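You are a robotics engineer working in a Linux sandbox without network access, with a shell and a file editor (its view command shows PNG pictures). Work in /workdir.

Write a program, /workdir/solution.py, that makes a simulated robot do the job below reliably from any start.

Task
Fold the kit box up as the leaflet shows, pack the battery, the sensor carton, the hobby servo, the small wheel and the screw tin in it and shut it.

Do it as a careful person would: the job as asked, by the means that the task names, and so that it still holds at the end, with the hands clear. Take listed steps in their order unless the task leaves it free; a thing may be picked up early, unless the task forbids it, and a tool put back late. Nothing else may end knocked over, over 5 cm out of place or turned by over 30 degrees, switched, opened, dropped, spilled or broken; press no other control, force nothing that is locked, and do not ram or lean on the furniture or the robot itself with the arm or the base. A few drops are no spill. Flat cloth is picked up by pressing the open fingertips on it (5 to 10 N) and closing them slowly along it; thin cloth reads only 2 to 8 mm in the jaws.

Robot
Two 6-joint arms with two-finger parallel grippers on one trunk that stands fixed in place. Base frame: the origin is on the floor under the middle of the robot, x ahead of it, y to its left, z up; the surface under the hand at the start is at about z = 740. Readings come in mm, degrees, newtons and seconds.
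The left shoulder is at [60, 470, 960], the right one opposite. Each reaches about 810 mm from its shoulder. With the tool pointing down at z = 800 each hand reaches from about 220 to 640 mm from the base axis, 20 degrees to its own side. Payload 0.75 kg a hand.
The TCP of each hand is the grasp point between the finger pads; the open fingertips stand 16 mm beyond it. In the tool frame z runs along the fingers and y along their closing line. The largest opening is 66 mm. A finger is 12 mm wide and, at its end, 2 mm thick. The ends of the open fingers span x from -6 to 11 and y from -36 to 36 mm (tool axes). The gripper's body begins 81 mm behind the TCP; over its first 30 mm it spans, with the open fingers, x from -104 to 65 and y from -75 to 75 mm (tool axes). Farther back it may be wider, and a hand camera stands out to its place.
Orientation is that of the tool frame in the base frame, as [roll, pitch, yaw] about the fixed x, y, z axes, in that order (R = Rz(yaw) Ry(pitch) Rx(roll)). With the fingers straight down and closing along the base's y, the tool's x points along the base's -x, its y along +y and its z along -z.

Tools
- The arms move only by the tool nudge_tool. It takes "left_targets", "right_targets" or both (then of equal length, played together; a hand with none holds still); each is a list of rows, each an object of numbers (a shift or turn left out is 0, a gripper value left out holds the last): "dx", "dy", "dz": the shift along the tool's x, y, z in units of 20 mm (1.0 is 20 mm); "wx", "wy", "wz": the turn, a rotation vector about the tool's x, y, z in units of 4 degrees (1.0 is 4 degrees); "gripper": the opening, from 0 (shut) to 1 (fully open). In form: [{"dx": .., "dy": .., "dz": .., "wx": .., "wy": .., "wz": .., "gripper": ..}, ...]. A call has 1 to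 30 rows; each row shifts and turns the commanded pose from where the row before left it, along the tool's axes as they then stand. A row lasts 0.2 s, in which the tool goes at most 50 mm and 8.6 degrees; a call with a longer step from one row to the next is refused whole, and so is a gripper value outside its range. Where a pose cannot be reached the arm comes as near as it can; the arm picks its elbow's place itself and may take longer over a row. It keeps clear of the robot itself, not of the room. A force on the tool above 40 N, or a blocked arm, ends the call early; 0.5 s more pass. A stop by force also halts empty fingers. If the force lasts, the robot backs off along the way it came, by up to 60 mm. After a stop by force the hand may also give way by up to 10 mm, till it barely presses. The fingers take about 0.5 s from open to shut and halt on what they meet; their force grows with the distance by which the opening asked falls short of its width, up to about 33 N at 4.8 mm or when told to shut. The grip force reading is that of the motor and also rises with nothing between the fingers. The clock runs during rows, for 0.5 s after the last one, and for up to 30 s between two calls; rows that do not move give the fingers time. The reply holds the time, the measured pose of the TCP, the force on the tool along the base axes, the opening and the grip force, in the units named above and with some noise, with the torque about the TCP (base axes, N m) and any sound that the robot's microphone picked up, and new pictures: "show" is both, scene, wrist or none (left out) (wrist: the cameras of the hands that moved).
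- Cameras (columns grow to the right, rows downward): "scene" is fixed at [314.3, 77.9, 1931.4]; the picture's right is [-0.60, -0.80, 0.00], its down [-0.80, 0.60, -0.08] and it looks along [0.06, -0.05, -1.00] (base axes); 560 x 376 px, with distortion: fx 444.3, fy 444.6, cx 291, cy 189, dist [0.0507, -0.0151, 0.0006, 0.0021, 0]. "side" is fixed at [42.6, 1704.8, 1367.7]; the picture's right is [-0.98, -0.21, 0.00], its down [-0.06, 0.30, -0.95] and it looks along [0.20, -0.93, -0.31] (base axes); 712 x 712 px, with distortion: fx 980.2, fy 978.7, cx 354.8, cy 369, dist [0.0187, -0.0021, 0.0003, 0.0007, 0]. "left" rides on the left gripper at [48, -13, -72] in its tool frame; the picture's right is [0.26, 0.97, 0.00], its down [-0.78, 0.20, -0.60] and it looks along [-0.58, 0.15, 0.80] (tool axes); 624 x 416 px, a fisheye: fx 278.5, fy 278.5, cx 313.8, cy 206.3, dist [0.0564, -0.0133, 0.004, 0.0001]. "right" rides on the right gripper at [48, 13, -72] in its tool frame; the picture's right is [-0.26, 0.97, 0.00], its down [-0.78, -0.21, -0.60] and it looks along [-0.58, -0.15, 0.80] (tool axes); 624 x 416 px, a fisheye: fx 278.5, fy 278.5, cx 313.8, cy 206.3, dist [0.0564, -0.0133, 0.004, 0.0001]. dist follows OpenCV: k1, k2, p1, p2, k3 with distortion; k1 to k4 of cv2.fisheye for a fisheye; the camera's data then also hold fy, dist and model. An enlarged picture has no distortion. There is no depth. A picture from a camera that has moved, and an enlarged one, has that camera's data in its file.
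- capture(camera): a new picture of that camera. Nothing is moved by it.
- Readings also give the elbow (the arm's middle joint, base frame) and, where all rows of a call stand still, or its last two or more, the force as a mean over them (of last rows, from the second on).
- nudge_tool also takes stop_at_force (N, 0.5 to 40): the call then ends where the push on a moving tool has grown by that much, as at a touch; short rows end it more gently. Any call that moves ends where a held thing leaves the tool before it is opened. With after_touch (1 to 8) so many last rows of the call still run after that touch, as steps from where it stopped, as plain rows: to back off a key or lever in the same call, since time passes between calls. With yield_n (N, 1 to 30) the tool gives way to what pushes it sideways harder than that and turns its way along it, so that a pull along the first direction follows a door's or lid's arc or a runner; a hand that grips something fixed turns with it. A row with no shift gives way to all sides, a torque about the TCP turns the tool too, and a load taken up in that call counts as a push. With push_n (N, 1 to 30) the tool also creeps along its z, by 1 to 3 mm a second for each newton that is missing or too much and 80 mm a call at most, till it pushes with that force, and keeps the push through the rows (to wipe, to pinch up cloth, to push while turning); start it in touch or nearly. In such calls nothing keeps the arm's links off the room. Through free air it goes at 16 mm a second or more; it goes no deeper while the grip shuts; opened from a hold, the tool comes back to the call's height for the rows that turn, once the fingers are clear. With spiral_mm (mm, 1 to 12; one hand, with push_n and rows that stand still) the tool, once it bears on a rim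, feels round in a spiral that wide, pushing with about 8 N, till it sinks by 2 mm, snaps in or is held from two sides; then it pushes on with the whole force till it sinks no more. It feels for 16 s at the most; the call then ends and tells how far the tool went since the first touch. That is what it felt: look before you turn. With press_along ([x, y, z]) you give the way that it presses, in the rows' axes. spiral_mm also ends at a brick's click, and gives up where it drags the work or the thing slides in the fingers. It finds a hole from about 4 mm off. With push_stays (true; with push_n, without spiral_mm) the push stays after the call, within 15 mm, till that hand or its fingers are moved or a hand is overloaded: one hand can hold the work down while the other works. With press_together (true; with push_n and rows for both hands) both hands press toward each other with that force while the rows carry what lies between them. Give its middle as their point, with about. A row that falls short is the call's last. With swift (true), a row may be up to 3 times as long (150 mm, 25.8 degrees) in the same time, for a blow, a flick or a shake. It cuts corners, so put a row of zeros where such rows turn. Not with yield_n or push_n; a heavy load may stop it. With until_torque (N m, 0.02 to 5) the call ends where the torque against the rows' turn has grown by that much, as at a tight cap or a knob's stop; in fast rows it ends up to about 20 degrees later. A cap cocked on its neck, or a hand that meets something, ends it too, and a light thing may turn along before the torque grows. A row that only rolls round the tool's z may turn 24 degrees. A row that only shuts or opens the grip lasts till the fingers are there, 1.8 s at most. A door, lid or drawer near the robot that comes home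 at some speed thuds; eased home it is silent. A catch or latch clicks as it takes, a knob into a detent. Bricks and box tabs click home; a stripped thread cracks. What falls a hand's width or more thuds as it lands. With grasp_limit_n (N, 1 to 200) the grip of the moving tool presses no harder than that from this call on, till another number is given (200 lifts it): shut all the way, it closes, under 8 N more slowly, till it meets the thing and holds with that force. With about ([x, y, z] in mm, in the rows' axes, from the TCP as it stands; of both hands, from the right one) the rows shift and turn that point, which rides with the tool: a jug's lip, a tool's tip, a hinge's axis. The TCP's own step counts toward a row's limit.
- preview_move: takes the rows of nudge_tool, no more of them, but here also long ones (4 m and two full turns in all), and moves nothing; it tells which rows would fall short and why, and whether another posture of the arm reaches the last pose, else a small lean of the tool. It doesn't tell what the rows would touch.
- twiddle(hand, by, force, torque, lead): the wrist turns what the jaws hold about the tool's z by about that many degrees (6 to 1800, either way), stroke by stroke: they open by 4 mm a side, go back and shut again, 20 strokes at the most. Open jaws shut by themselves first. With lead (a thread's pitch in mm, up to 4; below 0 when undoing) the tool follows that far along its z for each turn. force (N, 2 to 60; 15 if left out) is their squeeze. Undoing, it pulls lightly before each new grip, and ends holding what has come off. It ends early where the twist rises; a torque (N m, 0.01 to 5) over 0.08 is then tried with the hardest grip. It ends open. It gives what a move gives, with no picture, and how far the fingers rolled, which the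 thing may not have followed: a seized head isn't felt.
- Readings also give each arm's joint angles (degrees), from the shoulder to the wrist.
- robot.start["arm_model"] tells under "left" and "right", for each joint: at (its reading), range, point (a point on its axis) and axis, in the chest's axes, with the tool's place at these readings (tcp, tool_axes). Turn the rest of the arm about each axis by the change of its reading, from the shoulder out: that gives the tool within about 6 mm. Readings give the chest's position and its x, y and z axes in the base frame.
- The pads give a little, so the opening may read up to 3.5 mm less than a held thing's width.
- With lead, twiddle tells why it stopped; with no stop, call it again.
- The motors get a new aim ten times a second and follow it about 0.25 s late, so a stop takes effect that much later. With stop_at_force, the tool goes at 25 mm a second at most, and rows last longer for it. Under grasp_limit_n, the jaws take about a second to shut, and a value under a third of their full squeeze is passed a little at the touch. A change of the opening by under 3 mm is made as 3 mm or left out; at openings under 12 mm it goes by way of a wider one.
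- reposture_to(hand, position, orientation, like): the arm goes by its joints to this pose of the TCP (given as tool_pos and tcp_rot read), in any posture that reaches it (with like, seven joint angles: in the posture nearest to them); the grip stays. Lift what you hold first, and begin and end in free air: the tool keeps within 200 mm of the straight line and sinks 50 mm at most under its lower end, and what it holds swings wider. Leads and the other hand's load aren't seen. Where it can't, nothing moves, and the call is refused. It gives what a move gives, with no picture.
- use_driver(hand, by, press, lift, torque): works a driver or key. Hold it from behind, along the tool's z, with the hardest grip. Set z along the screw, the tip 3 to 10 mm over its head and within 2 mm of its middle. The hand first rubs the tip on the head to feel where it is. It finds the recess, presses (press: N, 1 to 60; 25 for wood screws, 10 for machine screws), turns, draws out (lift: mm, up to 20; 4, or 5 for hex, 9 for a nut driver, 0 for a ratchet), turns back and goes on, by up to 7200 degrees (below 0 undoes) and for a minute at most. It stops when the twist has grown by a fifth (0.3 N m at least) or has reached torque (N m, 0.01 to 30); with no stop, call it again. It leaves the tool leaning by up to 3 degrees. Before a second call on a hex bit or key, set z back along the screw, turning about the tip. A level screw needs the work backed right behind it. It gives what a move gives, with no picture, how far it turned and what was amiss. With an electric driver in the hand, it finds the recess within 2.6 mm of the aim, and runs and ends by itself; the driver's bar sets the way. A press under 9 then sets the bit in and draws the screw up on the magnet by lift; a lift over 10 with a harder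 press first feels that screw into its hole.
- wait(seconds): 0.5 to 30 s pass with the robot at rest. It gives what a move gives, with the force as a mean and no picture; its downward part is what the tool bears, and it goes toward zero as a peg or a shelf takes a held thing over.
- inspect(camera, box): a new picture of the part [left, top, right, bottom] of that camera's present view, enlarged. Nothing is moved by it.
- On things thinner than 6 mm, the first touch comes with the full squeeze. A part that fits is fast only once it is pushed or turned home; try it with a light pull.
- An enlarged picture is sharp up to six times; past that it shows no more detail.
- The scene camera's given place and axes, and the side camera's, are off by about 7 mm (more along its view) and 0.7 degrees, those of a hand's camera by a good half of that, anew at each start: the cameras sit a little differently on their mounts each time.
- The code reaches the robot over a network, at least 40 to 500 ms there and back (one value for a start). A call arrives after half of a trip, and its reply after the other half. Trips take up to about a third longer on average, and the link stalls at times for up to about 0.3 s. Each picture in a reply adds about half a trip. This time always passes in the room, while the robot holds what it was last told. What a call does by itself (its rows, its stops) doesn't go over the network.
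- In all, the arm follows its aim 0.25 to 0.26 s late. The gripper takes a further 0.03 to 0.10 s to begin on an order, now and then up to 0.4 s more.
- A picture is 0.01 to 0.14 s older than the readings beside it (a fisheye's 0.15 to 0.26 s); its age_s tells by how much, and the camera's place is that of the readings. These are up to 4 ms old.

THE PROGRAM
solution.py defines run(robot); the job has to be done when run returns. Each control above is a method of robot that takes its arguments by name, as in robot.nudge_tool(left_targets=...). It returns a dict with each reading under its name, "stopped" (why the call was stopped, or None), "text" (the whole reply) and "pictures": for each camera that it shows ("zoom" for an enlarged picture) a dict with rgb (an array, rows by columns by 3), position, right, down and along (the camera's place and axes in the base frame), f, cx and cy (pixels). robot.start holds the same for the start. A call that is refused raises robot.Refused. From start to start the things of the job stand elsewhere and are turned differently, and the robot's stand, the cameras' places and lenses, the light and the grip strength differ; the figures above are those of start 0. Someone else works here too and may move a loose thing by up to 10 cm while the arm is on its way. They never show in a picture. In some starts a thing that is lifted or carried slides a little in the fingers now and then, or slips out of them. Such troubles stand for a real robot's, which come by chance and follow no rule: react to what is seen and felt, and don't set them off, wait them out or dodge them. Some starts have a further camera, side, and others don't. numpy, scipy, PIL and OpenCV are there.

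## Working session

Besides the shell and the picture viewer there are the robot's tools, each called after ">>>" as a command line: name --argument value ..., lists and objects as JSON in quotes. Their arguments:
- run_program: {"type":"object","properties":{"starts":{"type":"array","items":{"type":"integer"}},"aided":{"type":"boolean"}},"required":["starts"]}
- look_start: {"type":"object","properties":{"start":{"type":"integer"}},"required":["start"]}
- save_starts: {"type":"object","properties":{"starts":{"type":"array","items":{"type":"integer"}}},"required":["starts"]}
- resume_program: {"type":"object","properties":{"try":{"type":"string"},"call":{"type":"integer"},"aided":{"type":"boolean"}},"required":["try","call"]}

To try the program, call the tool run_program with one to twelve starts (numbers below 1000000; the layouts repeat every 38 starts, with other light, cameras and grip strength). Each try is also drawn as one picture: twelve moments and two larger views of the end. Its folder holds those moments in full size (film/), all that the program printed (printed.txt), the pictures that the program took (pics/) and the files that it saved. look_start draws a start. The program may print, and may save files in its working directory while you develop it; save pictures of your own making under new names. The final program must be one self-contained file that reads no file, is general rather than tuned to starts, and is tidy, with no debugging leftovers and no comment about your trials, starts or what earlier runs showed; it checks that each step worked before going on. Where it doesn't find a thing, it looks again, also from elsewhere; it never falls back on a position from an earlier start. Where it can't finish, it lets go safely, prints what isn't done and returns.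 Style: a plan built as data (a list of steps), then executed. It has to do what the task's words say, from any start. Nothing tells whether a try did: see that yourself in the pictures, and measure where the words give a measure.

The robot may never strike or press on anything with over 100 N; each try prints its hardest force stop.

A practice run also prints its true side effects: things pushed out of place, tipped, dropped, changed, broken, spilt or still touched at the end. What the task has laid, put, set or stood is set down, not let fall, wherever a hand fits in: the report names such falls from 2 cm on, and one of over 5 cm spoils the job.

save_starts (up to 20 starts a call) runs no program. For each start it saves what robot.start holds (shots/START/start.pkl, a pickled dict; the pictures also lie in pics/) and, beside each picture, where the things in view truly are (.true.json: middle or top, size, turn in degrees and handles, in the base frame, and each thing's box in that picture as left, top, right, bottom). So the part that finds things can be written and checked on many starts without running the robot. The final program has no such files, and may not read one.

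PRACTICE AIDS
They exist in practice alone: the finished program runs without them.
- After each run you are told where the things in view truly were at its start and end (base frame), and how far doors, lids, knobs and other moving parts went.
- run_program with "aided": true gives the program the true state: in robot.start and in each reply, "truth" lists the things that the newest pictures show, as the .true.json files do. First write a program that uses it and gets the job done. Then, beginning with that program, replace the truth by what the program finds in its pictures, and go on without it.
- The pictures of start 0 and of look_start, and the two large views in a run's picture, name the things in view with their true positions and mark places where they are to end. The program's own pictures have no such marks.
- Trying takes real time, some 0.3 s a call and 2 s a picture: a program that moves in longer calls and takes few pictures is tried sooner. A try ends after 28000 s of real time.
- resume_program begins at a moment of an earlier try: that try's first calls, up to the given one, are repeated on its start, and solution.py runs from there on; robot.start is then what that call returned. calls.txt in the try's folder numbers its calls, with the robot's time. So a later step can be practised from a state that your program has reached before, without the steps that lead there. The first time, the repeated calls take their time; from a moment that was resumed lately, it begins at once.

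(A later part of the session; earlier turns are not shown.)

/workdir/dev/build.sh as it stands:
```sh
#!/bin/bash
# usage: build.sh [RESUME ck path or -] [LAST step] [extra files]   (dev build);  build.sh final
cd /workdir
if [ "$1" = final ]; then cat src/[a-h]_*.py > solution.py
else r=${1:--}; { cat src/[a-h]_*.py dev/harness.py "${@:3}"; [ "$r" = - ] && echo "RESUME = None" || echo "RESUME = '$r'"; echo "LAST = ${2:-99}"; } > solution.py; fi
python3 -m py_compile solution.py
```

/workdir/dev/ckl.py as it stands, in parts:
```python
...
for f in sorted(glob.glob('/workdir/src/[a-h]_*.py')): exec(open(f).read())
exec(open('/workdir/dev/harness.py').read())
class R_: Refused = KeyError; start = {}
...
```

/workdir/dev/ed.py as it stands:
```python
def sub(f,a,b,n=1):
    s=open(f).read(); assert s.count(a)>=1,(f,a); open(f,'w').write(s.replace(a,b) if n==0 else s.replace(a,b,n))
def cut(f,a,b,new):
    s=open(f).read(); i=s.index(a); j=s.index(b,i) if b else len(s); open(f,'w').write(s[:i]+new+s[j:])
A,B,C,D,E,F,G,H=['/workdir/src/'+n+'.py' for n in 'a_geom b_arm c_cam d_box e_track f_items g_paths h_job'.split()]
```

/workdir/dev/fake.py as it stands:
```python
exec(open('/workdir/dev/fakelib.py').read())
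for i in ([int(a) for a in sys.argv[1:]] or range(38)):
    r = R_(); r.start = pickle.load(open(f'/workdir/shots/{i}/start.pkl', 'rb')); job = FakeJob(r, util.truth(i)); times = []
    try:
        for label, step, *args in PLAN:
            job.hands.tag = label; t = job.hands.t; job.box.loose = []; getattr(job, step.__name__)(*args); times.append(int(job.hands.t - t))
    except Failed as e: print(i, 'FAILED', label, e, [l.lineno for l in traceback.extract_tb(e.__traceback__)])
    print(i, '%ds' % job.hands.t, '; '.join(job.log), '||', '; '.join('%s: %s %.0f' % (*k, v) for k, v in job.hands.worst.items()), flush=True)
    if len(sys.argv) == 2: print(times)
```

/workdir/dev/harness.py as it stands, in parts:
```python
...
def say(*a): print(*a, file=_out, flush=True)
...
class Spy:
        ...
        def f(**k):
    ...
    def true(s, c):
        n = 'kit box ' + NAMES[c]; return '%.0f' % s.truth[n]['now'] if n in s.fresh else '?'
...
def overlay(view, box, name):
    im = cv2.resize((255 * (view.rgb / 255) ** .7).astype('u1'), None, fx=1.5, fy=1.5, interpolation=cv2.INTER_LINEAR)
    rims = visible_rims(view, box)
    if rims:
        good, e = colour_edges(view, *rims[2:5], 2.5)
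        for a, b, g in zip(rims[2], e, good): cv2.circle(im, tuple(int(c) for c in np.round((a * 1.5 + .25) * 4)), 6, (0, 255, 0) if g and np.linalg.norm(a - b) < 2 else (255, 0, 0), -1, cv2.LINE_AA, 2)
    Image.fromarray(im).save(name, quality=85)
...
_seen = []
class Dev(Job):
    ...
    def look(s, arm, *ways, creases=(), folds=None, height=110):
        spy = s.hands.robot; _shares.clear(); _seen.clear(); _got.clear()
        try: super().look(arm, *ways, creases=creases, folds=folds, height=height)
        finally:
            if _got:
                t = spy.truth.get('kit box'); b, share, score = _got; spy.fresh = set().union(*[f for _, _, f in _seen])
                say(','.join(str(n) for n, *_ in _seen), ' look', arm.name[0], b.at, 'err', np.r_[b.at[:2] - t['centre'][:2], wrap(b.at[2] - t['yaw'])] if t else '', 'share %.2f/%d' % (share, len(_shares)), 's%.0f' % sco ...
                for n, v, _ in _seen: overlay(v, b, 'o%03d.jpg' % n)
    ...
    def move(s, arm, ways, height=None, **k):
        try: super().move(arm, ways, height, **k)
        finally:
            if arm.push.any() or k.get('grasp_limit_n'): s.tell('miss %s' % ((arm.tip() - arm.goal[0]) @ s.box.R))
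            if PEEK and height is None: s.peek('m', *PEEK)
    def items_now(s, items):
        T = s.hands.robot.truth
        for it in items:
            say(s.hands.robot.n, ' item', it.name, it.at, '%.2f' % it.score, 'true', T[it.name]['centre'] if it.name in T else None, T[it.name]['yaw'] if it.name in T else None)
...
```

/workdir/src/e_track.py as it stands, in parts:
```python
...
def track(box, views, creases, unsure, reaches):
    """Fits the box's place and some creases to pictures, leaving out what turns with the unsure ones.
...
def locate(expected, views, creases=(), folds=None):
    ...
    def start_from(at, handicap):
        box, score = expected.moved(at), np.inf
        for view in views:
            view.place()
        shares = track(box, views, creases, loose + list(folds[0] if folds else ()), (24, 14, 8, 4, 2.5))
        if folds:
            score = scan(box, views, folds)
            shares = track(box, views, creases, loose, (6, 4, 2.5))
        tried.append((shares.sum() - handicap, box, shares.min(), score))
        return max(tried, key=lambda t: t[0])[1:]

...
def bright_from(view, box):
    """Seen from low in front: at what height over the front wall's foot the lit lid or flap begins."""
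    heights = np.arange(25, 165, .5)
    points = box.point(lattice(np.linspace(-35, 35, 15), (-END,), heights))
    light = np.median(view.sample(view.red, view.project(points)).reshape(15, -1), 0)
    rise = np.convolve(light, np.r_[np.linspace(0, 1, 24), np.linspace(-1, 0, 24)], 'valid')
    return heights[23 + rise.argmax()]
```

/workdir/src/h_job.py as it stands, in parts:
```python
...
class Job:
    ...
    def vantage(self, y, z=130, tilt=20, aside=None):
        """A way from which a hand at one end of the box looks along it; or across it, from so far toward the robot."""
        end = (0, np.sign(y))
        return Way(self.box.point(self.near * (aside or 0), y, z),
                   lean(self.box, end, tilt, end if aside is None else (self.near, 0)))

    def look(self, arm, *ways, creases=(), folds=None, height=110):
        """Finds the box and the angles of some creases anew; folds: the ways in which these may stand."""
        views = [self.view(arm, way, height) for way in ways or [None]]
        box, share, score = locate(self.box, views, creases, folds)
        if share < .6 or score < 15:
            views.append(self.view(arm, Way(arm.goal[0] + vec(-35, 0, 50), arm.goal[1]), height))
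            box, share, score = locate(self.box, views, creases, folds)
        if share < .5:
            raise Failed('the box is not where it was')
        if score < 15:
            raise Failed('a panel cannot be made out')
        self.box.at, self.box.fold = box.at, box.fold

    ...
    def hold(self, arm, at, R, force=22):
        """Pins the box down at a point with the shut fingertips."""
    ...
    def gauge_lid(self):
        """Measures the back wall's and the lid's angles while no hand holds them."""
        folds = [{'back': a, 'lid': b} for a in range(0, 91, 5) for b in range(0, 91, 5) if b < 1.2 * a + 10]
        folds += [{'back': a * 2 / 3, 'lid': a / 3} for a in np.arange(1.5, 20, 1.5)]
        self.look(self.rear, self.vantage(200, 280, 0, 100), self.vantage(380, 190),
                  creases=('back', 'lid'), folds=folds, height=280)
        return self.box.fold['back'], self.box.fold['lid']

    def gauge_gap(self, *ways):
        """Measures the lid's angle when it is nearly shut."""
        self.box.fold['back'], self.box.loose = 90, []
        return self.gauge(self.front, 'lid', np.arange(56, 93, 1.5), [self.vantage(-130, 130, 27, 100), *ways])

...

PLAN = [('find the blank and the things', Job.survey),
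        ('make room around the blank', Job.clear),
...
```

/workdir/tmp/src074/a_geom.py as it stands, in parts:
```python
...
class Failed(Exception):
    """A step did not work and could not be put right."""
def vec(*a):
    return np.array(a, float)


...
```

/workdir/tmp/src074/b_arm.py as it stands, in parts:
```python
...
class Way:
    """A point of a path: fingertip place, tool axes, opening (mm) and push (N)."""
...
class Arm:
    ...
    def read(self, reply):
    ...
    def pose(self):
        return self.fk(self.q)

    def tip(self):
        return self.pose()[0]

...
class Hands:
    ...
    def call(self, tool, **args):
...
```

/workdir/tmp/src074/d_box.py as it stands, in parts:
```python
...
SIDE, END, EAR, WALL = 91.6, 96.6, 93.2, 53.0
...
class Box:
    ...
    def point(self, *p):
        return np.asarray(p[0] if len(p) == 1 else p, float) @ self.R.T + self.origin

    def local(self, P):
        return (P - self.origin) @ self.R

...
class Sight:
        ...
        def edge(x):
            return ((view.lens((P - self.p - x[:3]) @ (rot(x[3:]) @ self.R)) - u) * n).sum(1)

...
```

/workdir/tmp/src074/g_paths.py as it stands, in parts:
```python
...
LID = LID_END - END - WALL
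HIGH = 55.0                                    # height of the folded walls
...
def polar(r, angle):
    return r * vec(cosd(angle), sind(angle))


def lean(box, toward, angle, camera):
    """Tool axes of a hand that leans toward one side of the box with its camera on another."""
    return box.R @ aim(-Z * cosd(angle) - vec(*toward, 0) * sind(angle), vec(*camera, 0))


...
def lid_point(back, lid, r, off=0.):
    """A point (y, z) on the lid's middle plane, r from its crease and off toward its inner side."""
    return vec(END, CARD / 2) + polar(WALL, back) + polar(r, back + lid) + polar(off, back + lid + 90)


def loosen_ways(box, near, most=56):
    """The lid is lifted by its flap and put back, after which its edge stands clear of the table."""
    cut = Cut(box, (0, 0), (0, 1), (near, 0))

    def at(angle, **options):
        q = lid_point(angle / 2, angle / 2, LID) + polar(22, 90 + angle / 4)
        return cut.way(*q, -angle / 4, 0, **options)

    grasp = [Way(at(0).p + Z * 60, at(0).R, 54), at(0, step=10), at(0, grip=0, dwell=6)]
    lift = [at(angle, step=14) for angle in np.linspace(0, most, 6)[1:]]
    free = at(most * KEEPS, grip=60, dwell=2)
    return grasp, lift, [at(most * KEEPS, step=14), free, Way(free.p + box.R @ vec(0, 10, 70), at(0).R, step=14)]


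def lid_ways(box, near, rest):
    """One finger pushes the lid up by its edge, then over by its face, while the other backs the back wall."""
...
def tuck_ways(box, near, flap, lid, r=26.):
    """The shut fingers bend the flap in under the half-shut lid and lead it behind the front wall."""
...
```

```bash
cd /workdir; export OMP_NUM_THREADS=1; python3 - <<'E'
exec(open('/workdir/dev/ed.py').read())
cut(H,"    def gauge_gap(self","PLAN = [",'''    def gauge_gap(self):
        """The front hand finds the box, then sees from low down how high the lit lid or flap begins over the wall."""
        self.box.loose = ['back']
        self.look(self.front, self.vantage(-130, 130, 27, 100), height=80)
        view = self.view(self.front, self.vantage(-190, 50, 30), 80)
        return bright_from(view, self.box), self.box.local(view.p)[1:]

    def loosen_lid(self):
        """Lifts the flat lid by its flap and puts it back, so that a finger will catch its edge."""
        grasp, lift, back = loosen_ways(self.box, self.near)
        self.move(self.rear, grasp, 80, grasp_limit_n=10)
        self.move(self.rear, lift)
        self.hands.call('wait', seconds=6)
        self.move(self.rear, back)

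    def lower_lid(self, rest):
        """The rear hand brings the back wall up and holds the lid half shut; returns the lid's angle."""
        box, front, rear = self.box, self.front, self.rear
        over, down = lid_ways(box, self.near, rest)
        self.move(rear, over, 110, step=20)
        p, R = front.pose()
        self.move(front, [Way(p + Z, R, step=.5), Way(p + box.R @ vec(0, -14, 6), R, step=6),
                          Way(box.point(0, -135, 85), R)], step=20)
        for _ in range(4):
            self.move(rear, down)
            box.fold.update(back=90, lid=68)
            lid = lid_angle(*self.gauge_gap(), box.fold['flap'])
            if 64 < lid < 73:
                return lid
            down.p = down.p + Z * np.clip(lid - 68, -8, 8)
        raise Failed('the lid is not where the hand should hold it')

    def tuck(self, lid):
        """The front hand leads the flap behind the front wall, and the rear one presses the lid down after it."""
        box, front, rear = self.box, self.front, self.rear
        tuck = tuck_ways(box, self.near, box.fold['flap'], lid)
        self.move(front, [Way(tuck[0].p + box.R @ vec(0, -30, 0), tuck[0].R, 0, dwell=1)] + tuck, step=15)
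        (p, R), (q, S) = front.pose(), rear.pose()
        q[2] = box.point(0, 0, 47)[2]
        self.hands.move({rear: Way(q + box.R @ vec(0, -3, 0), S, push=box.R @ vec(0, -5, -8), step=2.5, dwell=2),
                         front: [Way(p, R, push=front.push, dwell=4), Way(p + box.R @ vec(0, -16, 3), R, step=3)]})

    def press_lid(self):
        box, front, rear = self.box, self.front, self.rear
        p, R = box.point(0, -58, HIGH), lean(box, (0, -1), 15, (self.near, 0))
        self.move(front, [Way(box.point(0, -100, 100), R, 0), Way(p + Z * 44, R), Way(p + Z * 24, R, step=10),
                          Way(p, R, push=-3 * Z, step=4, dwell=2)], step=15)
        for force in (7, 11, 16):
            if front.tip()[2] - p[2] > 1:
                self.move(front, Way(p, R, push=-force * Z, dwell=3))
        if front.tip()[2] - p[2] > 10:
            raise Failed('the flap is not behind the front wall')
        self.hands.call('wait', seconds=8)
        q, S = rear.pose()
        self.move(rear, [Way(q + box.R @ vec(0, 4, 4), S, step=2), Way(q + box.R @ vec(0, 30, 60), S, step=15)])

    def shut(self):
        """Brings the lid over, tucks the flap in behind the front wall and presses the lid home."""
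        box = self.box
        box.loose = ['back']
        self.look(self.front, self.vantage(-150))
        self.hold(self.front, (0, -93, HIGH), lean(box, (0, -1), 35, (0, 1)), 24)
        rest = self.gauge_lid()
        for _ in range(2):
            if sum(rest) < 3:
                self.loosen_lid()
                rest = self.gauge_lid()
        if sum(rest) < 168:
            self.tuck(self.lower_lid(rest))
        self.press_lid()
        box.fold.update(back=90, lid=90)
        if self.gauge_gap()[0] > HIGH + 8 or sum(self.gauge_lid()) < 168:
            raise Failed('the lid does not stay down')


''')
sub(G,"def loosen_ways(",'''def lid_angle(height, eye, flap):
    """The lid's angle at which, seen from the eye (y, z), the flap's edge lies at a height over the front wall's foot."""
    lids = np.arange(85, 44, -1.)
    y, z = np.array([lid_point(90, lid, LID) + polar(43.4, 90 + lid + flap) - eye for lid in lids]).T
    return np.interp(height, eye[1] - z * (END + eye[0]) / y, lids)


def loosen_ways(''')
sub(H,"""        if score < 15:
            raise""","""        if score < 3:
            raise""")
sub('/workdir/dev/harness.py',"    def items_now(s","""    def gauge_gap(s):
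        r = super().gauge_gap(); spy = s.hands.robot; overlay(_seen[-1][1], s.box, 'o%03d.jpg' % spy.n)
        say(spy.n, '  GAP %.0f lid=%.0f(%s)' % (r[0], lid_angle(*r, s.box.fold['flap']), spy.true('lid'))); return r
    def items_now(s""")
E
cat dev/sum.py; python3 dev/regress.py 074_start1:291 074_start1:315
```

```text
import sys, re, glob, os, numpy as np
runs = sys.argv[1:]
for r in runs:
    for d in sorted(glob.glob('/workdir/runs/%s*' % r)):
        L = open(d + '/out.txt').read().splitlines(); out = []; cur = None; errs = []
        for l in L:
            m = re.search(r'err \[(.*?)\]', l)
            if m: errs.append([float(x) for x in m[1].split()])
        med = np.median(errs, 0) if errs else 0
        for l in L:
            m = re.match(r'(\d+) == (\d+) .* t=(\d+)', l)
            if m: cur = ['%s@%s:' % (m[2], m[1])]; out.append(cur); step = int(m[2]); continue
            if cur is None: continue
            if ' look ' in l:
                m = re.search(r'err \[(.*?)\]', l)
                if m:
                    e = np.array([float(x) for x in m[1].split()]) - med
                    if np.abs(e[:2]).max() > 5.5 or abs(e[2]) > 2: cur.append('ERR%s' % e.round().astype(int))
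                sh = float(re.search(r'share (\S+)/', l)[1])
                if sh < .55: cur.append('SHARE%.2f' % sh)
                f = re.findall(r'(\w+)=(-?\d+)\((-?\d+|\?)\)', l)
                if f and step not in (6,):
                    n, a, t = f[0]; cur.append(a if t == '?' or abs(int(a) - int(t)) < 5 else '%s(%s!)' % (a, t))
                    if step in (7, 8, 20) and len(f) > 1: cur[-1] += '/%s' % f[1][1]
                elif step < 15: cur.append('.')
            elif ' miss ' in l:
                e = np.array([float(x) for x in re.search(r'miss \[(.*?)\]', l)[1].split()])
                if np.abs(e).max() > 10.5: cur.append('miss%s' % e.round().astype(int))
            elif 'TROUBLE' in l or 'GAVE' in l or 'CRASH' in l or 'REFUSED' in l or 'Error' in l: cur.append('<<%s>>' % re.sub(r' \(the readings.*| \[.[a-z].*', '', l.replace('TROUBLE ', ''))[:110])
            elif '!!' in l: cur.append(re.sub(r"[{}']", '', l.split('!!')[1])[:60].replace('heard: click, click', 'cc'))
            elif 'RAKE' in l: cur.append('rake')
            elif 'DONE' in l: cur.append(l.split(' ', 1)[1])
        print(os.path.basename(d), ' '.join(' '.join(c) for c in out if len(c) > 1).replace('[ ', '[').replace('  ', ' '))
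074_start1 [291, 292, 293] 0.52/9 s84 back=51(46) lid=29(36) [-4.9 -0.8 -0.4] 7.4s
074_start1 [315, 316, 317] 0.65/9 s102 back=48(48) lid=39(41) [-4.8  1.4 -1. ] 7.5s
```

View /workdir/tmp/a.png

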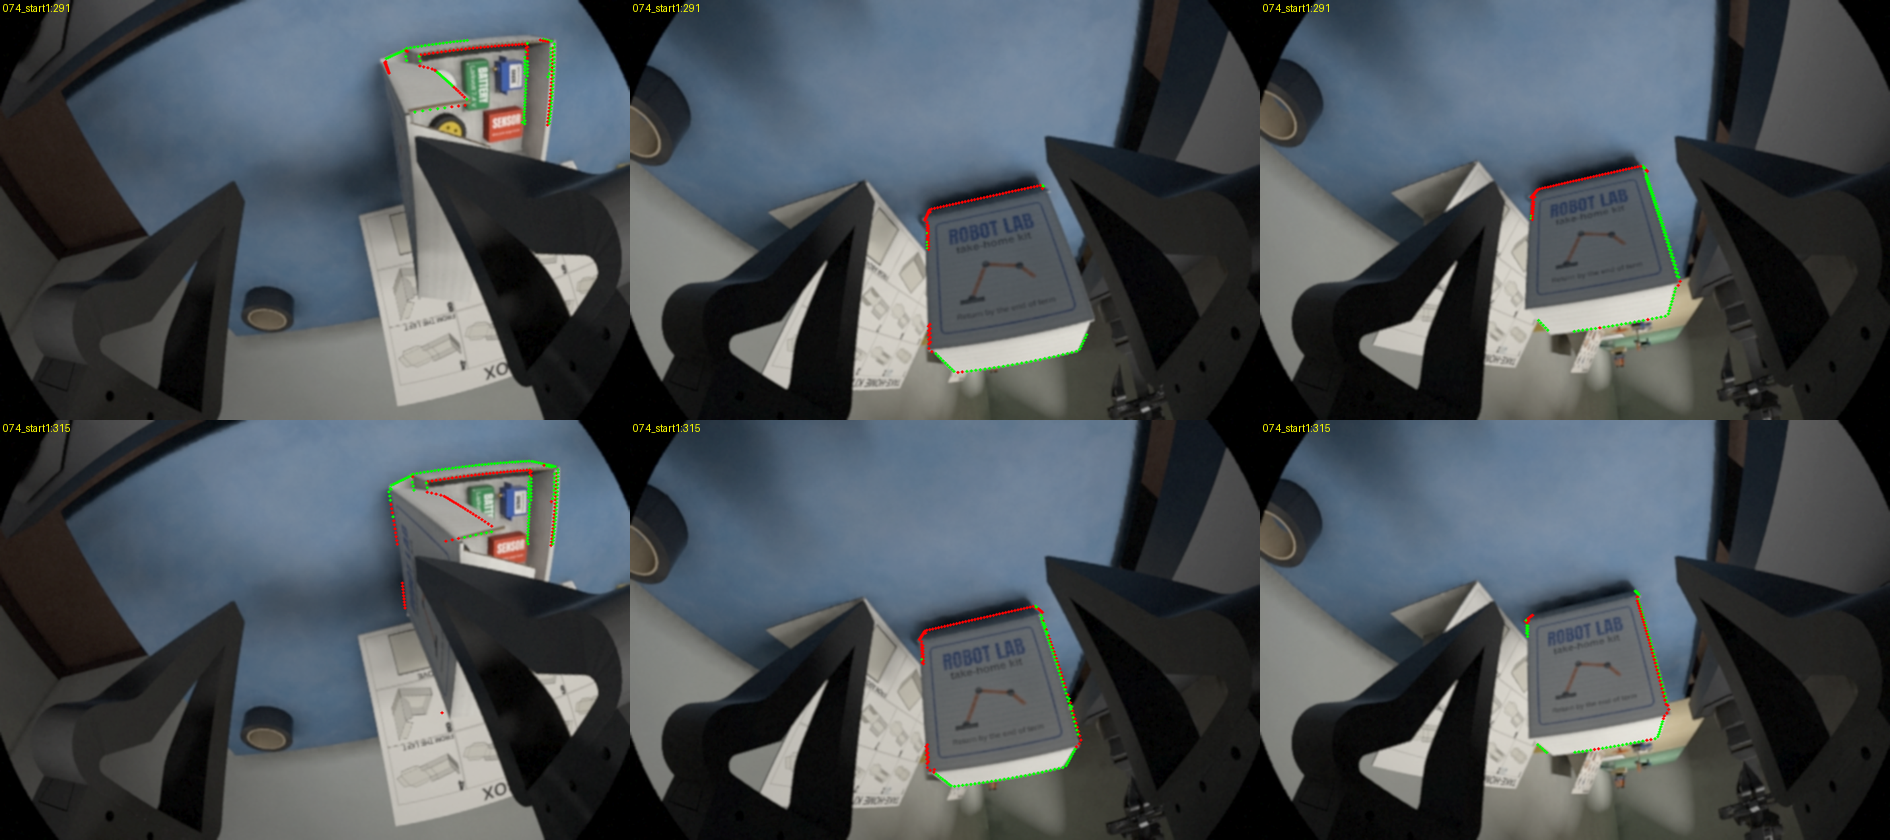

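```bash
cd /workdir; export OMP_NUM_THREADS=1; python3 - <<'E'
exec(open('/workdir/dev/ed.py').read())
sub(E,"shares = track(box, views, creases, loose, (6, 4, 2.5))","shares = max(shares, track(box, views, creases, loose, (6, 4, 2.5)), key=min)")
S='/workdir/dev/sum.py'
sub(S,"            elif 'RAKE' in l:","            elif 'GAP' in l: cur.append('gap' + l.split('GAP ')[1].replace(' lid=', ':'))\n            elif 'RAKE' in l:")
E
grep -n "gauge_gap\|gauge_lid\|bright_from\|def view\|def look" dev/fake.py; sed -n 1,200p dev/fake.py | grep -n "class\|def " 
```

```text
(no output)
```

```bash
cd /workdir; cat dev/fake.py; cat dev/fakeall.sh; ls dev
```

```text
exec(open('/workdir/dev/fakelib.py').read())
for i in ([int(a) for a in sys.argv[1:]] or range(38)):
    r = R_(); r.start = pickle.load(open(f'/workdir/shots/{i}/start.pkl', 'rb')); job = FakeJob(r, util.truth(i)); times = []
    try:
        for label, step, *args in PLAN:
            job.hands.tag = label; t = job.hands.t; job.box.loose = []; getattr(job, step.__name__)(*args); times.append(int(job.hands.t - t))
    except Failed as e: print(i, 'FAILED', label, e, [l.lineno for l in traceback.extract_tb(e.__traceback__)])
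    print(i, '%ds' % job.hands.t, '; '.join(job.log), '||', '; '.join('%s: %s %.0f' % (*k, v) for k, v in job.hands.worst.items()), flush=True)
    if len(sys.argv) == 2: print(times)
cd /workdir; (python3 dev/fake.py $(seq 0 2 37) > tmp/f0.txt & python3 dev/fake.py $(seq 1 2 37) > tmp/f1.txt; wait); grep -h FAILED tmp/f[01].txt | cut -c1-200; cat tmp/f[01].txt | grep -v FAILED | sed 's/.*|| //' | tr ';' '\n' | sed 's/^ //' | sort | uniq -c; echo moves $(cat tmp/f[01].txt | grep -o -- '->' | wc -l)
build.sh
ckl.py
e1.py
e10.py
e11.py
e12.py
e13.py
e14.py
e15.py
e16.py
e17.py
e18.py
e19.py
e2.py
e20.py
e21.py
e22.py
e23.py
e24.py
e25.py
e26.py
e27.py
e28.py
e29.py
e3.py
e30.py
e31.py
e32.py
e33.py
e34.py
e35.py
e36.py
e37.py
e4.py
e5.py
e6.py
e7.py
e8.py
e9.py
ed.py
fake.py
fakeall.sh
fakelib.py
fakemove.py
fold1.py
fold2.py
fold3.py
fold4.py
fold5.py
harness.py
job0.py
lib0.py
mont.py
o.sh
off.py
regress.py
sens.py
show.sh
sum.py
util.py
vis0.py
vlib.py
x1.py
x2.py
x3.py
x4.py
```

```bash
cd /workdir; cat dev/fakelib.py
```

```text
# kinematic check of the whole plan on the 38 layouts: reach, joint limits, gaps between the hands, hands vs items
exec(open('/workdir/dev/off.py').read())
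for f in sorted(glob.glob('/workdir/src/[g-h]_*.py')): exec(open(f).read())
src = open('/workdir/dev/fold2.py').read(); exec(src[:src.index('class Cut')])
import traceback
def links(arm, q):
    p, R, P, A = arm.chain(q); return np.vstack([P[2] + np.outer(np.linspace(0, 1, 8), P[4] - P[2])]), p, R
class FakeHands(Hands):
    def __init__(s, robot): super().__init__(robot); s.worst = {}; s.tag = ''; s.t = 0; s.job = None
    def note(s, key, v, lim):
        if v < lim:
            k = (s.tag, key); s.worst[k] = min(s.worst.get(k, 1e9), v)
            if os.environ.get('V'): print('   ', s.tag, key, int(v), *[(a.name[0], s.job.box.local(a.tip()).astype(int), (a.pose()[1][:, 0] @ s.job.box.R).round(1)) for a in s.arms])
    def body(s, arm):
        p, R = arm.fk(arm.q + arm.lead(arm.q, np.zeros(6), arm.push), False); P = p + lattice((-38, 28), (-75, 75), (-88, -120)) @ R.T; low = P[:, 2].min()
        return P[:, 0].min() - 175 + 16 * (low > 838) if low < 870 else 99
    def call(s, tool, **k):
        s.t += k.get('seconds', 0) + .5
    def swing(s, arm, p, R, like):
        q = arm.ik(p, R, like)
        if q is None or not arm.allowed(q): raise Failed('swing')
        arm.q = q; arm.goal = p, R; arm.push = np.zeros(3); s.t += 3
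    def play(s, tracks, **k):
        n = max(map(len, tracks.values())); s.t += n * .2 + .9 * np.ceil(n / 30)
        for i in range(n):
            for arm, tr in tracks.items():
                arm.q, arm.grip, arm.push = tr[min(i, len(tr) - 1)]; arm.width = arm.grip
                if arm.grip == 0 and s.job.gripped.get(arm): arm.width = s.job.gripped[arm]
                elif arm.grip and i == n - 1: s.job.gripped.pop(arm, None)
                s.note(arm.name + ' q5', arm.q[4], 12); s.note(arm.name + ' q3', arm.q[2], 18); s.note('body', s.body(arm), 3); s.note('room', room(arm.furniture[1:], *arm.pose(), arm.grip), 10)
            if i % 2 and i < n - 1: continue
            (fa, pa, Ra), (fb, pb, Rb) = links(s.left, s.left.q), links(s.right, s.right.q)
            if np.linalg.norm(pa - pb) < 450:
                A = hand_points(s.left, pa, Ra, s.left.width); B = hand_points(s.right, pb, Rb, s.right.width)
                s.note('gap', min(hand_gap(s.left, pa, Ra, s.left.width, B), hand_gap(s.right, pb, Rb, s.right.width, A), hand_gap(s.left, pa, Ra, 0, fb, False) - 25, hand_gap(s.right, pb, Rb, 0, fa, False) - 25), 15)
            for arm in tracks:
                p, R = arm.pose()
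                if p[2] < TABLE + 26:
                    for it in s.job.items.values():
                        if it.name not in s.tag and 'room' not in s.tag and 'pack' not in s.tag and 'shut' not in s.tag: s.note('item ' + it.name, min(np.linalg.norm((p + e * R[:, 1] * arm.width / 2 - it.at)[:2]) for e in (1, -1)) - it.radius, 10)
class FakeJob(Job):
    def __init__(s, robot, T):
        super().__init__(robot); s.hands = FakeHands(robot); s.hands.job = s; s.T = T; s.gripped = {}; s.log = []
    def view(s, arm, way=None, height=110):
        if way is not None: s.move(arm, arm.eased(Way(way.p, way.R, OPENING, dwell=1)), height)
    def look(s, arm, *ways, creases=(), folds=None, height=110):
        for way in ways: s.view(arm, way, height)
        if 'shut' in s.hands.tag:
            s.lids = getattr(s, 'lids', 0) + 1; s.box.fold.update(zip(('back', 'lid'), [(0, 0), (4, 2), (90, 68), (90, 90)][s.lids - 1]))
    def survey(s):
        b = s.T['kit box']; s.box.at = vec(*b['centre'][:2], b['yaw'])
        s.near = 1 if cosd(s.box.at[2]) < 0 else -1; s.front, s.rear = s.hands.arms[::s.near]
        v = View(s.hands.robot.start['pictures']['scene']); pl = Plan(v, *TOP, 10., 0); s.stand = find_stand(v)
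        t = pl.maps['table'] > .6; y = pl.maps['yellow'] > .6; e = np.flatnonzero(t[:55].sum(1) < 16).max() + 1
        if find_bin(y) is None: y[74:90, 118:130] = True
        t[:e] = False; t[e:e + 42, 8:-12] = ~y[e:e + 42, 8:-12]; s.seen = {'table': t, 'yellow': y}; s.lay_out(); s.log.append('x %d %d edge %d' % (s.window[FAR][1] - 12, s.window[NEAR][1] - 12, e * 10 - 150))
        for n, it in s.items.items():
            t = s.T[n]; it.at = vec(*t['centre'][:2], t['yaw'] + 90 * (n == 'hobby servo')); it.find = lambda *a, it=it: (it.at.copy(), 1.)
        s.hands.move({arm: arm.route(Way(vec(300, arm.side * 380, 990), aim(-Z, -X), OPENING), 150) for arm in s.hands.arms})
    def free_places(s, item, arm, *k):
        p = super().free_places(item, arm, *k); s.log.append('%s %s->%s' % (item.name.split()[-1], item.at[:2].astype(int), p[0, :2].astype(int))); return p
    def rake(s, item, arm):
        s.log.append('RAKE'); super().rake(item, arm); s.log.append('%s' % item.at[:2].astype(int))
    def slide(s, y, which, focus):
        was = s.box.at.copy(); super().slide(y, which, focus); e = os.environ.get('E')
        if np.any(was != s.box.at):
            s.log.append('S')
            if e: d = vec(*eval(e)); p = s.box.point(0, focus, 0); s.box.at = s.box.at + d; s.box.at[0] += p[0] + d[0] - s.box.point(0, focus, 0)[0]
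    def move(s, arm, ways, height=None, **k):
        if k.get('grasp_limit_n') == 25: s.gripped[arm] = s.cur.width - 1
        if k.get('grasp_limit_n') == 200 and height == 130: s.gripped[arm] = 8
        if isinstance(ways, list) and any(abs(w.push[2] + 27) < .1 for w in ways) and 'inner' in s.hands.tag: s.hands.clicks += 2
        super().move(arm, ways, height, **k)
    def grasp(s, item): s.cur = item; return super().grasp(item)
class R_: Refused = KeyError
```

```bash
cd /workdir; python3 - <<'E'
exec(open('/workdir/dev/ed.py').read())
F='/workdir/dev/fakelib.py'
sub(F,"""        if 'shut' in s.hands.tag:
            s.lids = getattr(s, 'lids', 0) + 1; s.box.fold.update(zip(('back', 'lid'), [(0, 0), (4, 2), (90, 68), (90, 90)][s.lids - 1]))
""","""        if 'back' in creases:
            s.lids = getattr(s, 'lids', 0) + 1; s.box.fold.update(zip(('back', 'lid'), [(0, 0), (4, 2), (90, 90)][s.lids - 1]))
    def gauge_gap(s):
        s.look(s.front, s.vantage(-130, 130, 27, 100), height=80); s.view(s.front, s.vantage(-190, 50, 30), 80)
        return 91 if s.box.fold['lid'] < 80 else 55, vec(-268, 106)
""")
E
export OMP_NUM_THREADS=1; python3 dev/fake.py 0 15 16 23 27 32 36 | sed 's/;.*||/ ||/'; dev/build.sh
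```

```text
0 822s x 398 398 edge 220 || fold up the far side: gap 13; fold down the inner wall: gap 10; fold up the far wing: gap 14; shut the lid: gap 0
15 979s x 356 398 edge 190 || fold up the far side: gap 13; fold down the inner wall: gap 10; fold up the far wing: gap 14; shut the lid: gap 0
16 853s x 398 398 edge 270 || fold up the far side: gap 13; fold down the inner wall: gap 10; fold up the far wing: gap 14
23 971s x 356 398 edge 190 || fold up the far side: gap 13; fold down the inner wall: gap 10; fold up the far wing: gap 14; shut the lid: gap 0
27 854s x 406 406 edge 340 || fold up the far side: gap 13; fold down the inner wall: gap 11; fold up the far wing: gap 14; shut the lid: gap 0
32 982s x 357 398 edge 200 || fold up the far side: body 0; fold up the far side: gap 13; fold down the inner wall: gap 10; fold up the far wing: gap 14; shut the lid: gap 0
36 863s x 398 398 edge 200 || fold up the far side: gap 13; fold down the inner wall: gap 10; fold up the far wing: gap 14; pack the hobby servo: body -2
```

>>> run_program --starts '[40,4,43,6,45,8,47,10,49,12,51,14]' --aided true

```text
start 40: the program ran to its end; ended at 981 s after 290 calls; force stops 1, the hardest at 40 N; side effects: none; picture: runs/076_start40/film.png
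truly, at the start (base frame, mm): kit box middle [428.0, 11.0, 741.0], turned -176.0 degrees; battery middle [359.0, 315.0, 749.0], turned -76.0 degrees; kit box inside top [428.0, 9.0, 743.0], turned -176.0 degrees; sensor carton middle [464.0, 290.0, 750.0], turned -102.0 degrees; hobby servo middle [284.0, 198.0, 750.0], turned -166.0 degrees; small wheel middle [283.0, -407.0, 750.0], turned 140.0 degrees; screw tin middle [374.0, -395.0, 750.0], turned 94.0 degrees; kit box inner wall middle [415.0, 193.0, 741.0], turned to -0.0 degrees (shut 90.0, open 0.0); kit box right back ear middle [318.0, -120.0, 741.0], turned to 0.0 degrees (shut 90.0, open 0.0); kit box wall top middle [417.0, 163.0, 741.0], turned to -0.0 degrees (shut 90.0, open 0.0); kit box front wall middle [419.0, 134.0, 741.0], turned to -0.0 degrees (shut 90.0, open 0.0); kit box right front ear middle [302.0, 125.0, 741.0], turned to -0.0 degrees (shut 90.0, open 0.0); kit box back wall middle [436.0, -112.0, 741.0], turned to -0.0 degrees (shut 90.0, open 0.0); kit box right lid wing middle [337.0, -241.0, 741.0], turned to 0.0 degrees (shut 90.0, open 0.0); kit box right side middle [310.0, 3.0, 741.0], turned to 0.0 degrees (shut 90.0, open 0.0); kit box lid middle [444.0, -230.0, 741.0], turned to 0.0 degrees (shut 90.0, open 0.0)
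truly, at the end (base frame, mm): kit box middle [402.0, 24.0, 741.0], turned -179.0 degrees; battery middle [372.0, 20.0, 752.0], turned 0.0 degrees; kit box inside top [402.0, 22.0, 743.0], turned -179.0 degrees; sensor carton middle [437.0, 69.0, 753.0], turned -88.0 degrees; hobby servo middle [364.0, 73.0, 753.0], turned -179.0 degrees; small wheel middle [434.0, -26.0, 753.0], turned -143.0 degrees; screw tin middle [366.0, -35.0, 753.0], turned 172.0 degrees; kit box wall top middle [401.0, 118.0, 795.0], turned to 89.4 degrees (shut 90.0, open 0.0); kit box front wall middle [401.0, 121.0, 768.0], turned to 89.5 degrees (shut 90.0, open 0.0); kit box inner wall middle [401.0, 114.0, 768.0], turned to 89.8 degrees (shut 90.0, open 0.0); kit box lid flap middle [401.0, 109.0, 766.0], turned to 85.5 degrees (shut 90.0, open 0.0); kit box right front ear middle [339.0, 117.0, 767.0], turned to 89.6 degrees (shut 90.0, open 0.0); kit box left front ear middle [462.0, 118.0, 767.0], turned to 89.6 degrees (shut 90.0, open 0.0); kit box lid middle [402.0, 17.0, 791.0], turned to 94.3 degrees (shut 90.0, open 0.0); kit box right side middle [311.0, 23.0, 768.0], turned to 91.2 degrees (shut 90.0, open 0.0); kit box right lid wing middle [317.0, 19.0, 770.0], turned to 96.0 degrees (shut 90.0, open 0.0)
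truly, parts that move: kit box inner wall turns from 90 (shut) to 0 (open) degrees: -0 at the start, -0 to 107.8 on the way, 89.8 at the end; kit box right back ear turns from 90 (shut) to 0 (open) degrees: 0 at the start, -71.6 to 154.3 on the way, 89.5 at the end; kit box wall top turns from 90 (shut) to 0 (open) degrees: -0 at the start, -0.8 to 96.7 on the way, 89.4 at the end; kit box front wall turns from 90 (shut) to 0 (open) degrees: -0 at the start, -0.1 to 90.5 on the way, 89.5 at the end; kit box right front ear turns from 90 (shut) to 0 (open) degrees: -0 at the start, -71.7 to 150.8 on the way, 89.6 at the end; kit box back wall turns from 90 (shut) to 0 (open) degrees: -0 at the start, -0.6 to 90.5 on the way, 87.8 at the end; kit box right lid wing turns from 90 (shut) to 0 (open) degrees: 0 at the start, 0 to 164.4 on the way, 96 at the end; kit box right side turns from 90 (shut) to 0 (open) degrees: 0 at the start, 0 to 158.9 on the way, 91.2 at the end
Trouble trying to fold up the front wall: stopped in row 5 (right hand): the force on the tool passed its limit at 40 N (the readings are from after the stop); the commanded pose is now the measured one

start 4: the program ran to its end; ended at 956 s after 277 calls; force stops 0; side effects: none; picture: runs/076_start4/film.png
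truly, at the start (base frame, mm): kit box middle [440.0, 23.0, 741.0], turned -165.0 degrees; battery middle [398.0, 322.0, 749.0], turned 169.0 degrees; kit box inside top [441.0, 21.0, 743.0], turned -165.0 degrees; sensor carton middle [635.0, 277.0, 750.0], turned 82.0 degrees; hobby servo middle [522.0, 360.0, 750.0], turned -159.0 degrees; small wheel middle [311.0, -393.0, 750.0], turned 103.0 degrees; screw tin middle [403.0, -504.0, 750.0], turned -69.0 degrees; kit box right back ear middle [358.0, -126.0, 741.0], turned to 0.0 degrees (shut 90.0, open 0.0); kit box right side middle [326.0, -8.0, 741.0], turned to 0.0 degrees (shut 90.0, open 0.0); kit box back wall middle [472.0, -96.0, 741.0], turned to -0.0 degrees (shut 90.0, open 0.0); kit box right lid wing middle [400.0, -241.0, 741.0], turned to 0.0 degrees (shut 90.0, open 0.0); kit box inner wall middle [392.0, 199.0, 741.0], turned to -0.0 degrees (shut 90.0, open 0.0); kit box wall top middle [400.0, 171.0, 741.0], turned to -0.0 degrees (shut 90.0, open 0.0); kit box lid middle [503.0, -210.0, 741.0], turned to 0.0 degrees (shut 90.0, open 0.0); kit box front wall middle [408.0, 142.0, 741.0], turned to -0.0 degrees (shut 90.0, open 0.0); kit box right front ear middle [294.0, 110.0, 741.0], turned to -0.0 degrees (shut 90.0, open 0.0)
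truly, at the end (base frame, mm): kit box middle [401.0, 15.0, 741.0], turned 180.0 degrees; battery middle [373.0, 9.0, 752.0], turned 180.0 degrees; kit box inside top [401.0, 13.0, 743.0], turned 180.0 degrees; sensor carton middle [438.0, 54.0, 753.0], turned 90.0 degrees; hobby servo middle [364.0, 61.0, 753.0], turned 178.0 degrees; small wheel middle [433.0, -35.0, 753.0], turned 176.0 degrees; screw tin middle [364.0, -41.0, 753.0], turned 26.0 degrees; kit box wall top middle [401.0, 108.0, 795.0], turned to 82.3 degrees (shut 90.0, open 0.0); kit box front wall middle [401.0, 112.0, 768.0], turned to 89.5 degrees (shut 90.0, open 0.0); kit box inner wall middle [401.0, 104.0, 769.0], turned to 96.8 degrees (shut 90.0, open 0.0); kit box lid flap middle [401.0, 100.0, 766.0], turned to 85.6 degrees (shut 90.0, open 0.0); kit box right front ear middle [339.0, 108.0, 768.0], turned to 89.6 degrees (shut 90.0, open 0.0); kit box left front ear middle [463.0, 108.0, 767.0], turned to 89.6 degrees (shut 90.0, open 0.0); kit box lid middle [401.0, 8.0, 791.0], turned to 94.3 degrees (shut 90.0, open 0.0); kit box right lid wing middle [316.0, 11.0, 770.0], turned to 96.6 degrees (shut 90.0, open 0.0); kit box right side middle [310.0, 15.0, 768.0], turned to 90.6 degrees (shut 90.0, open 0.0)
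truly, parts that move: kit box right back ear turns from 90 (shut) to 0 (open) degrees: 0 at the start, -72.8 to 158.1 on the way, 89.6 at the end; kit box right side turns from 90 (shut) to 0 (open) degrees: 0 at the start, 0 to 159.2 on the way, 90.6 at the end; kit box back wall turns from 90 (shut) to 0 (open) degrees: -0 at the start, -0.4 to 90.5 on the way, 87.8 at the end; kit box right lid wing turns from 90 (shut) to 0 (open) degrees: 0 at the start, 0 to 163.7 on the way, 96.6 at the end; kit box inner wall turns from 90 (shut) to 0 (open) degrees: -0 at the start, -0 to 99.9 on the way, 96.8 at the end; kit box wall top turns from 90 (shut) to 0 (open) degrees: -0 at the start, -0.1 to 95.5 on the way, 82.3 at the end; kit box lid turns from 90 (shut) to 0 (open) degrees: 0 at the start, -2.5 to 94.3 on the way, 94.3 at the end; kit box front wall turns from 90 (shut) to 0 (open) degrees: -0 at the start, -0.2 to 90.5 on the way, 89.5 at the end

start 43: the program ran to its end; ended at 1033 s after 270 calls; force stops 0; side effects: none; picture: runs/076_start43/film.png
truly, at the start (base frame, mm): kit box middle [346.0, 77.0, 741.0], turned 158.0 degrees; battery middle [372.0, 367.0, 749.0], turned -161.0 degrees; kit box inside top [345.0, 75.0, 743.0], turned 158.0 degrees; sensor carton middle [466.0, 323.0, 750.0], turned -7.0 degrees; hobby servo middle [284.0, 376.0, 750.0], turned 99.0 degrees; small wheel middle [291.0, -413.0, 750.0], turned -26.0 degrees; screw tin middle [449.0, -484.0, 750.0], turned 152.0 degrees; kit box wall top middle [402.0, 219.0, 741.0], turned to -0.0 degrees (shut 90.0, open 0.0); kit box front wall middle [391.0, 192.0, 741.0], turned to -0.0 degrees (shut 90.0, open 0.0); kit box inner wall middle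 [413.0, 247.0, 741.0], turned to -0.0 degrees (shut 90.0, open 0.0); kit box right front ear middle [281.0, 234.0, 741.0], turned to -0.0 degrees (shut 90.0, open 0.0); kit box back wall middle [301.0, -38.0, 741.0], turned to -0.0 degrees (shut 90.0, open 0.0); kit box left back ear middle [411.0, -80.0, 741.0], turned to 0.0 degrees (shut 90.0, open 0.0); kit box left lid wing middle [357.0, -190.0, 741.0], turned to 0.0 degrees (shut 90.0, open 0.0); kit box lid middle [257.0, -148.0, 741.0], turned to 0.0 degrees (shut 90.0, open 0.0); kit box right side middle [236.0, 120.0, 741.0], turned to 0.0 degrees (shut 90.0, open 0.0)
truly, at the end (base frame, mm): kit box middle [399.0, 3.0, 741.0], turned -180.0 degrees; battery middle [369.0, -3.0, 752.0], turned -179.0 degrees; kit box inside top [399.0, 1.0, 743.0], turned -180.0 degrees; sensor carton middle [435.0, 44.0, 753.0], turned -89.0 degrees; hobby servo middle [360.0, 51.0, 753.0], turned 2.0 degrees; small wheel middle [434.0, -48.0, 753.0], turned 50.0 degrees; screw tin middle [364.0, -58.0, 753.0], turned -115.0 degrees; kit box wall top middle [399.0, 96.0, 795.0], turned to 83.5 degrees (shut 90.0, open 0.0); kit box front wall middle [399.0, 100.0, 768.0], turned to 89.5 degrees (shut 90.0, open 0.0); kit box inner wall middle [399.0, 93.0, 769.0], turned to 95.6 degrees (shut 90.0, open 0.0); kit box lid flap middle [399.0, 88.0, 766.0], turned to 85.5 degrees (shut 90.0, open 0.0); kit box left front ear middle [461.0, 97.0, 768.0], turned to 89.6 degrees (shut 90.0, open 0.0); kit box right front ear middle [337.0, 96.0, 767.0], turned to 89.6 degrees (shut 90.0, open 0.0); kit box lid middle [399.0, -4.0, 791.0], turned to 94.3 degrees (shut 90.0, open 0.0); kit box left lid wing middle [484.0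, -1.0, 770.0], turned to 97.5 degrees (shut 90.0, open 0.0); kit box left side middle [490.0, 3.0, 768.0], turned to 90.7 degrees (shut 90.0, open 0.0)
truly, parts that move: kit box wall top turns from 90 (shut) to 0 (open) degrees: -0 at the start, -0.1 to 96.7 on the way, 83.5 at the end; kit box front wall turns from 90 (shut) to 0 (open) degrees: -0 at the start, -0.1 to 90.5 on the way, 89.5 at the end; kit box inner wall turns from 90 (shut) to 0 (open) degrees: -0 at the start, -0 to 110.1 on the way, 95.6 at the end; kit box right front ear turns from 90 (shut) to 0 (open) degrees: -0 at the start, -74.8 to 152.5 on the way, 89.6 at the end; kit box back wall turns from 90 (shut) to 0 (open) degrees: -0 at the start, -0.7 to 90.5 on the way, 87.8 at the end; kit box left back ear turns from 90 (shut) to 0 (open) degrees: 0 at the start, -76.2 to 153.9 on the way, 89.5 at the end; kit box left lid wing turns from 90 (shut) to 0 (open) degrees: 0 at the start, 0 to 166.6 on the way, 97.5 at the end; kit box lid turns from 90 (shut) to 0 (open) degrees: 0 at the start, -2.9 to 94.3 on the way, 94.3 at the end

start 6: the program ran to its end; ended at 1080 s after 337 calls; force stops 1, the hardest at 40 N; side effects: none; picture: runs/076_start6/film.png
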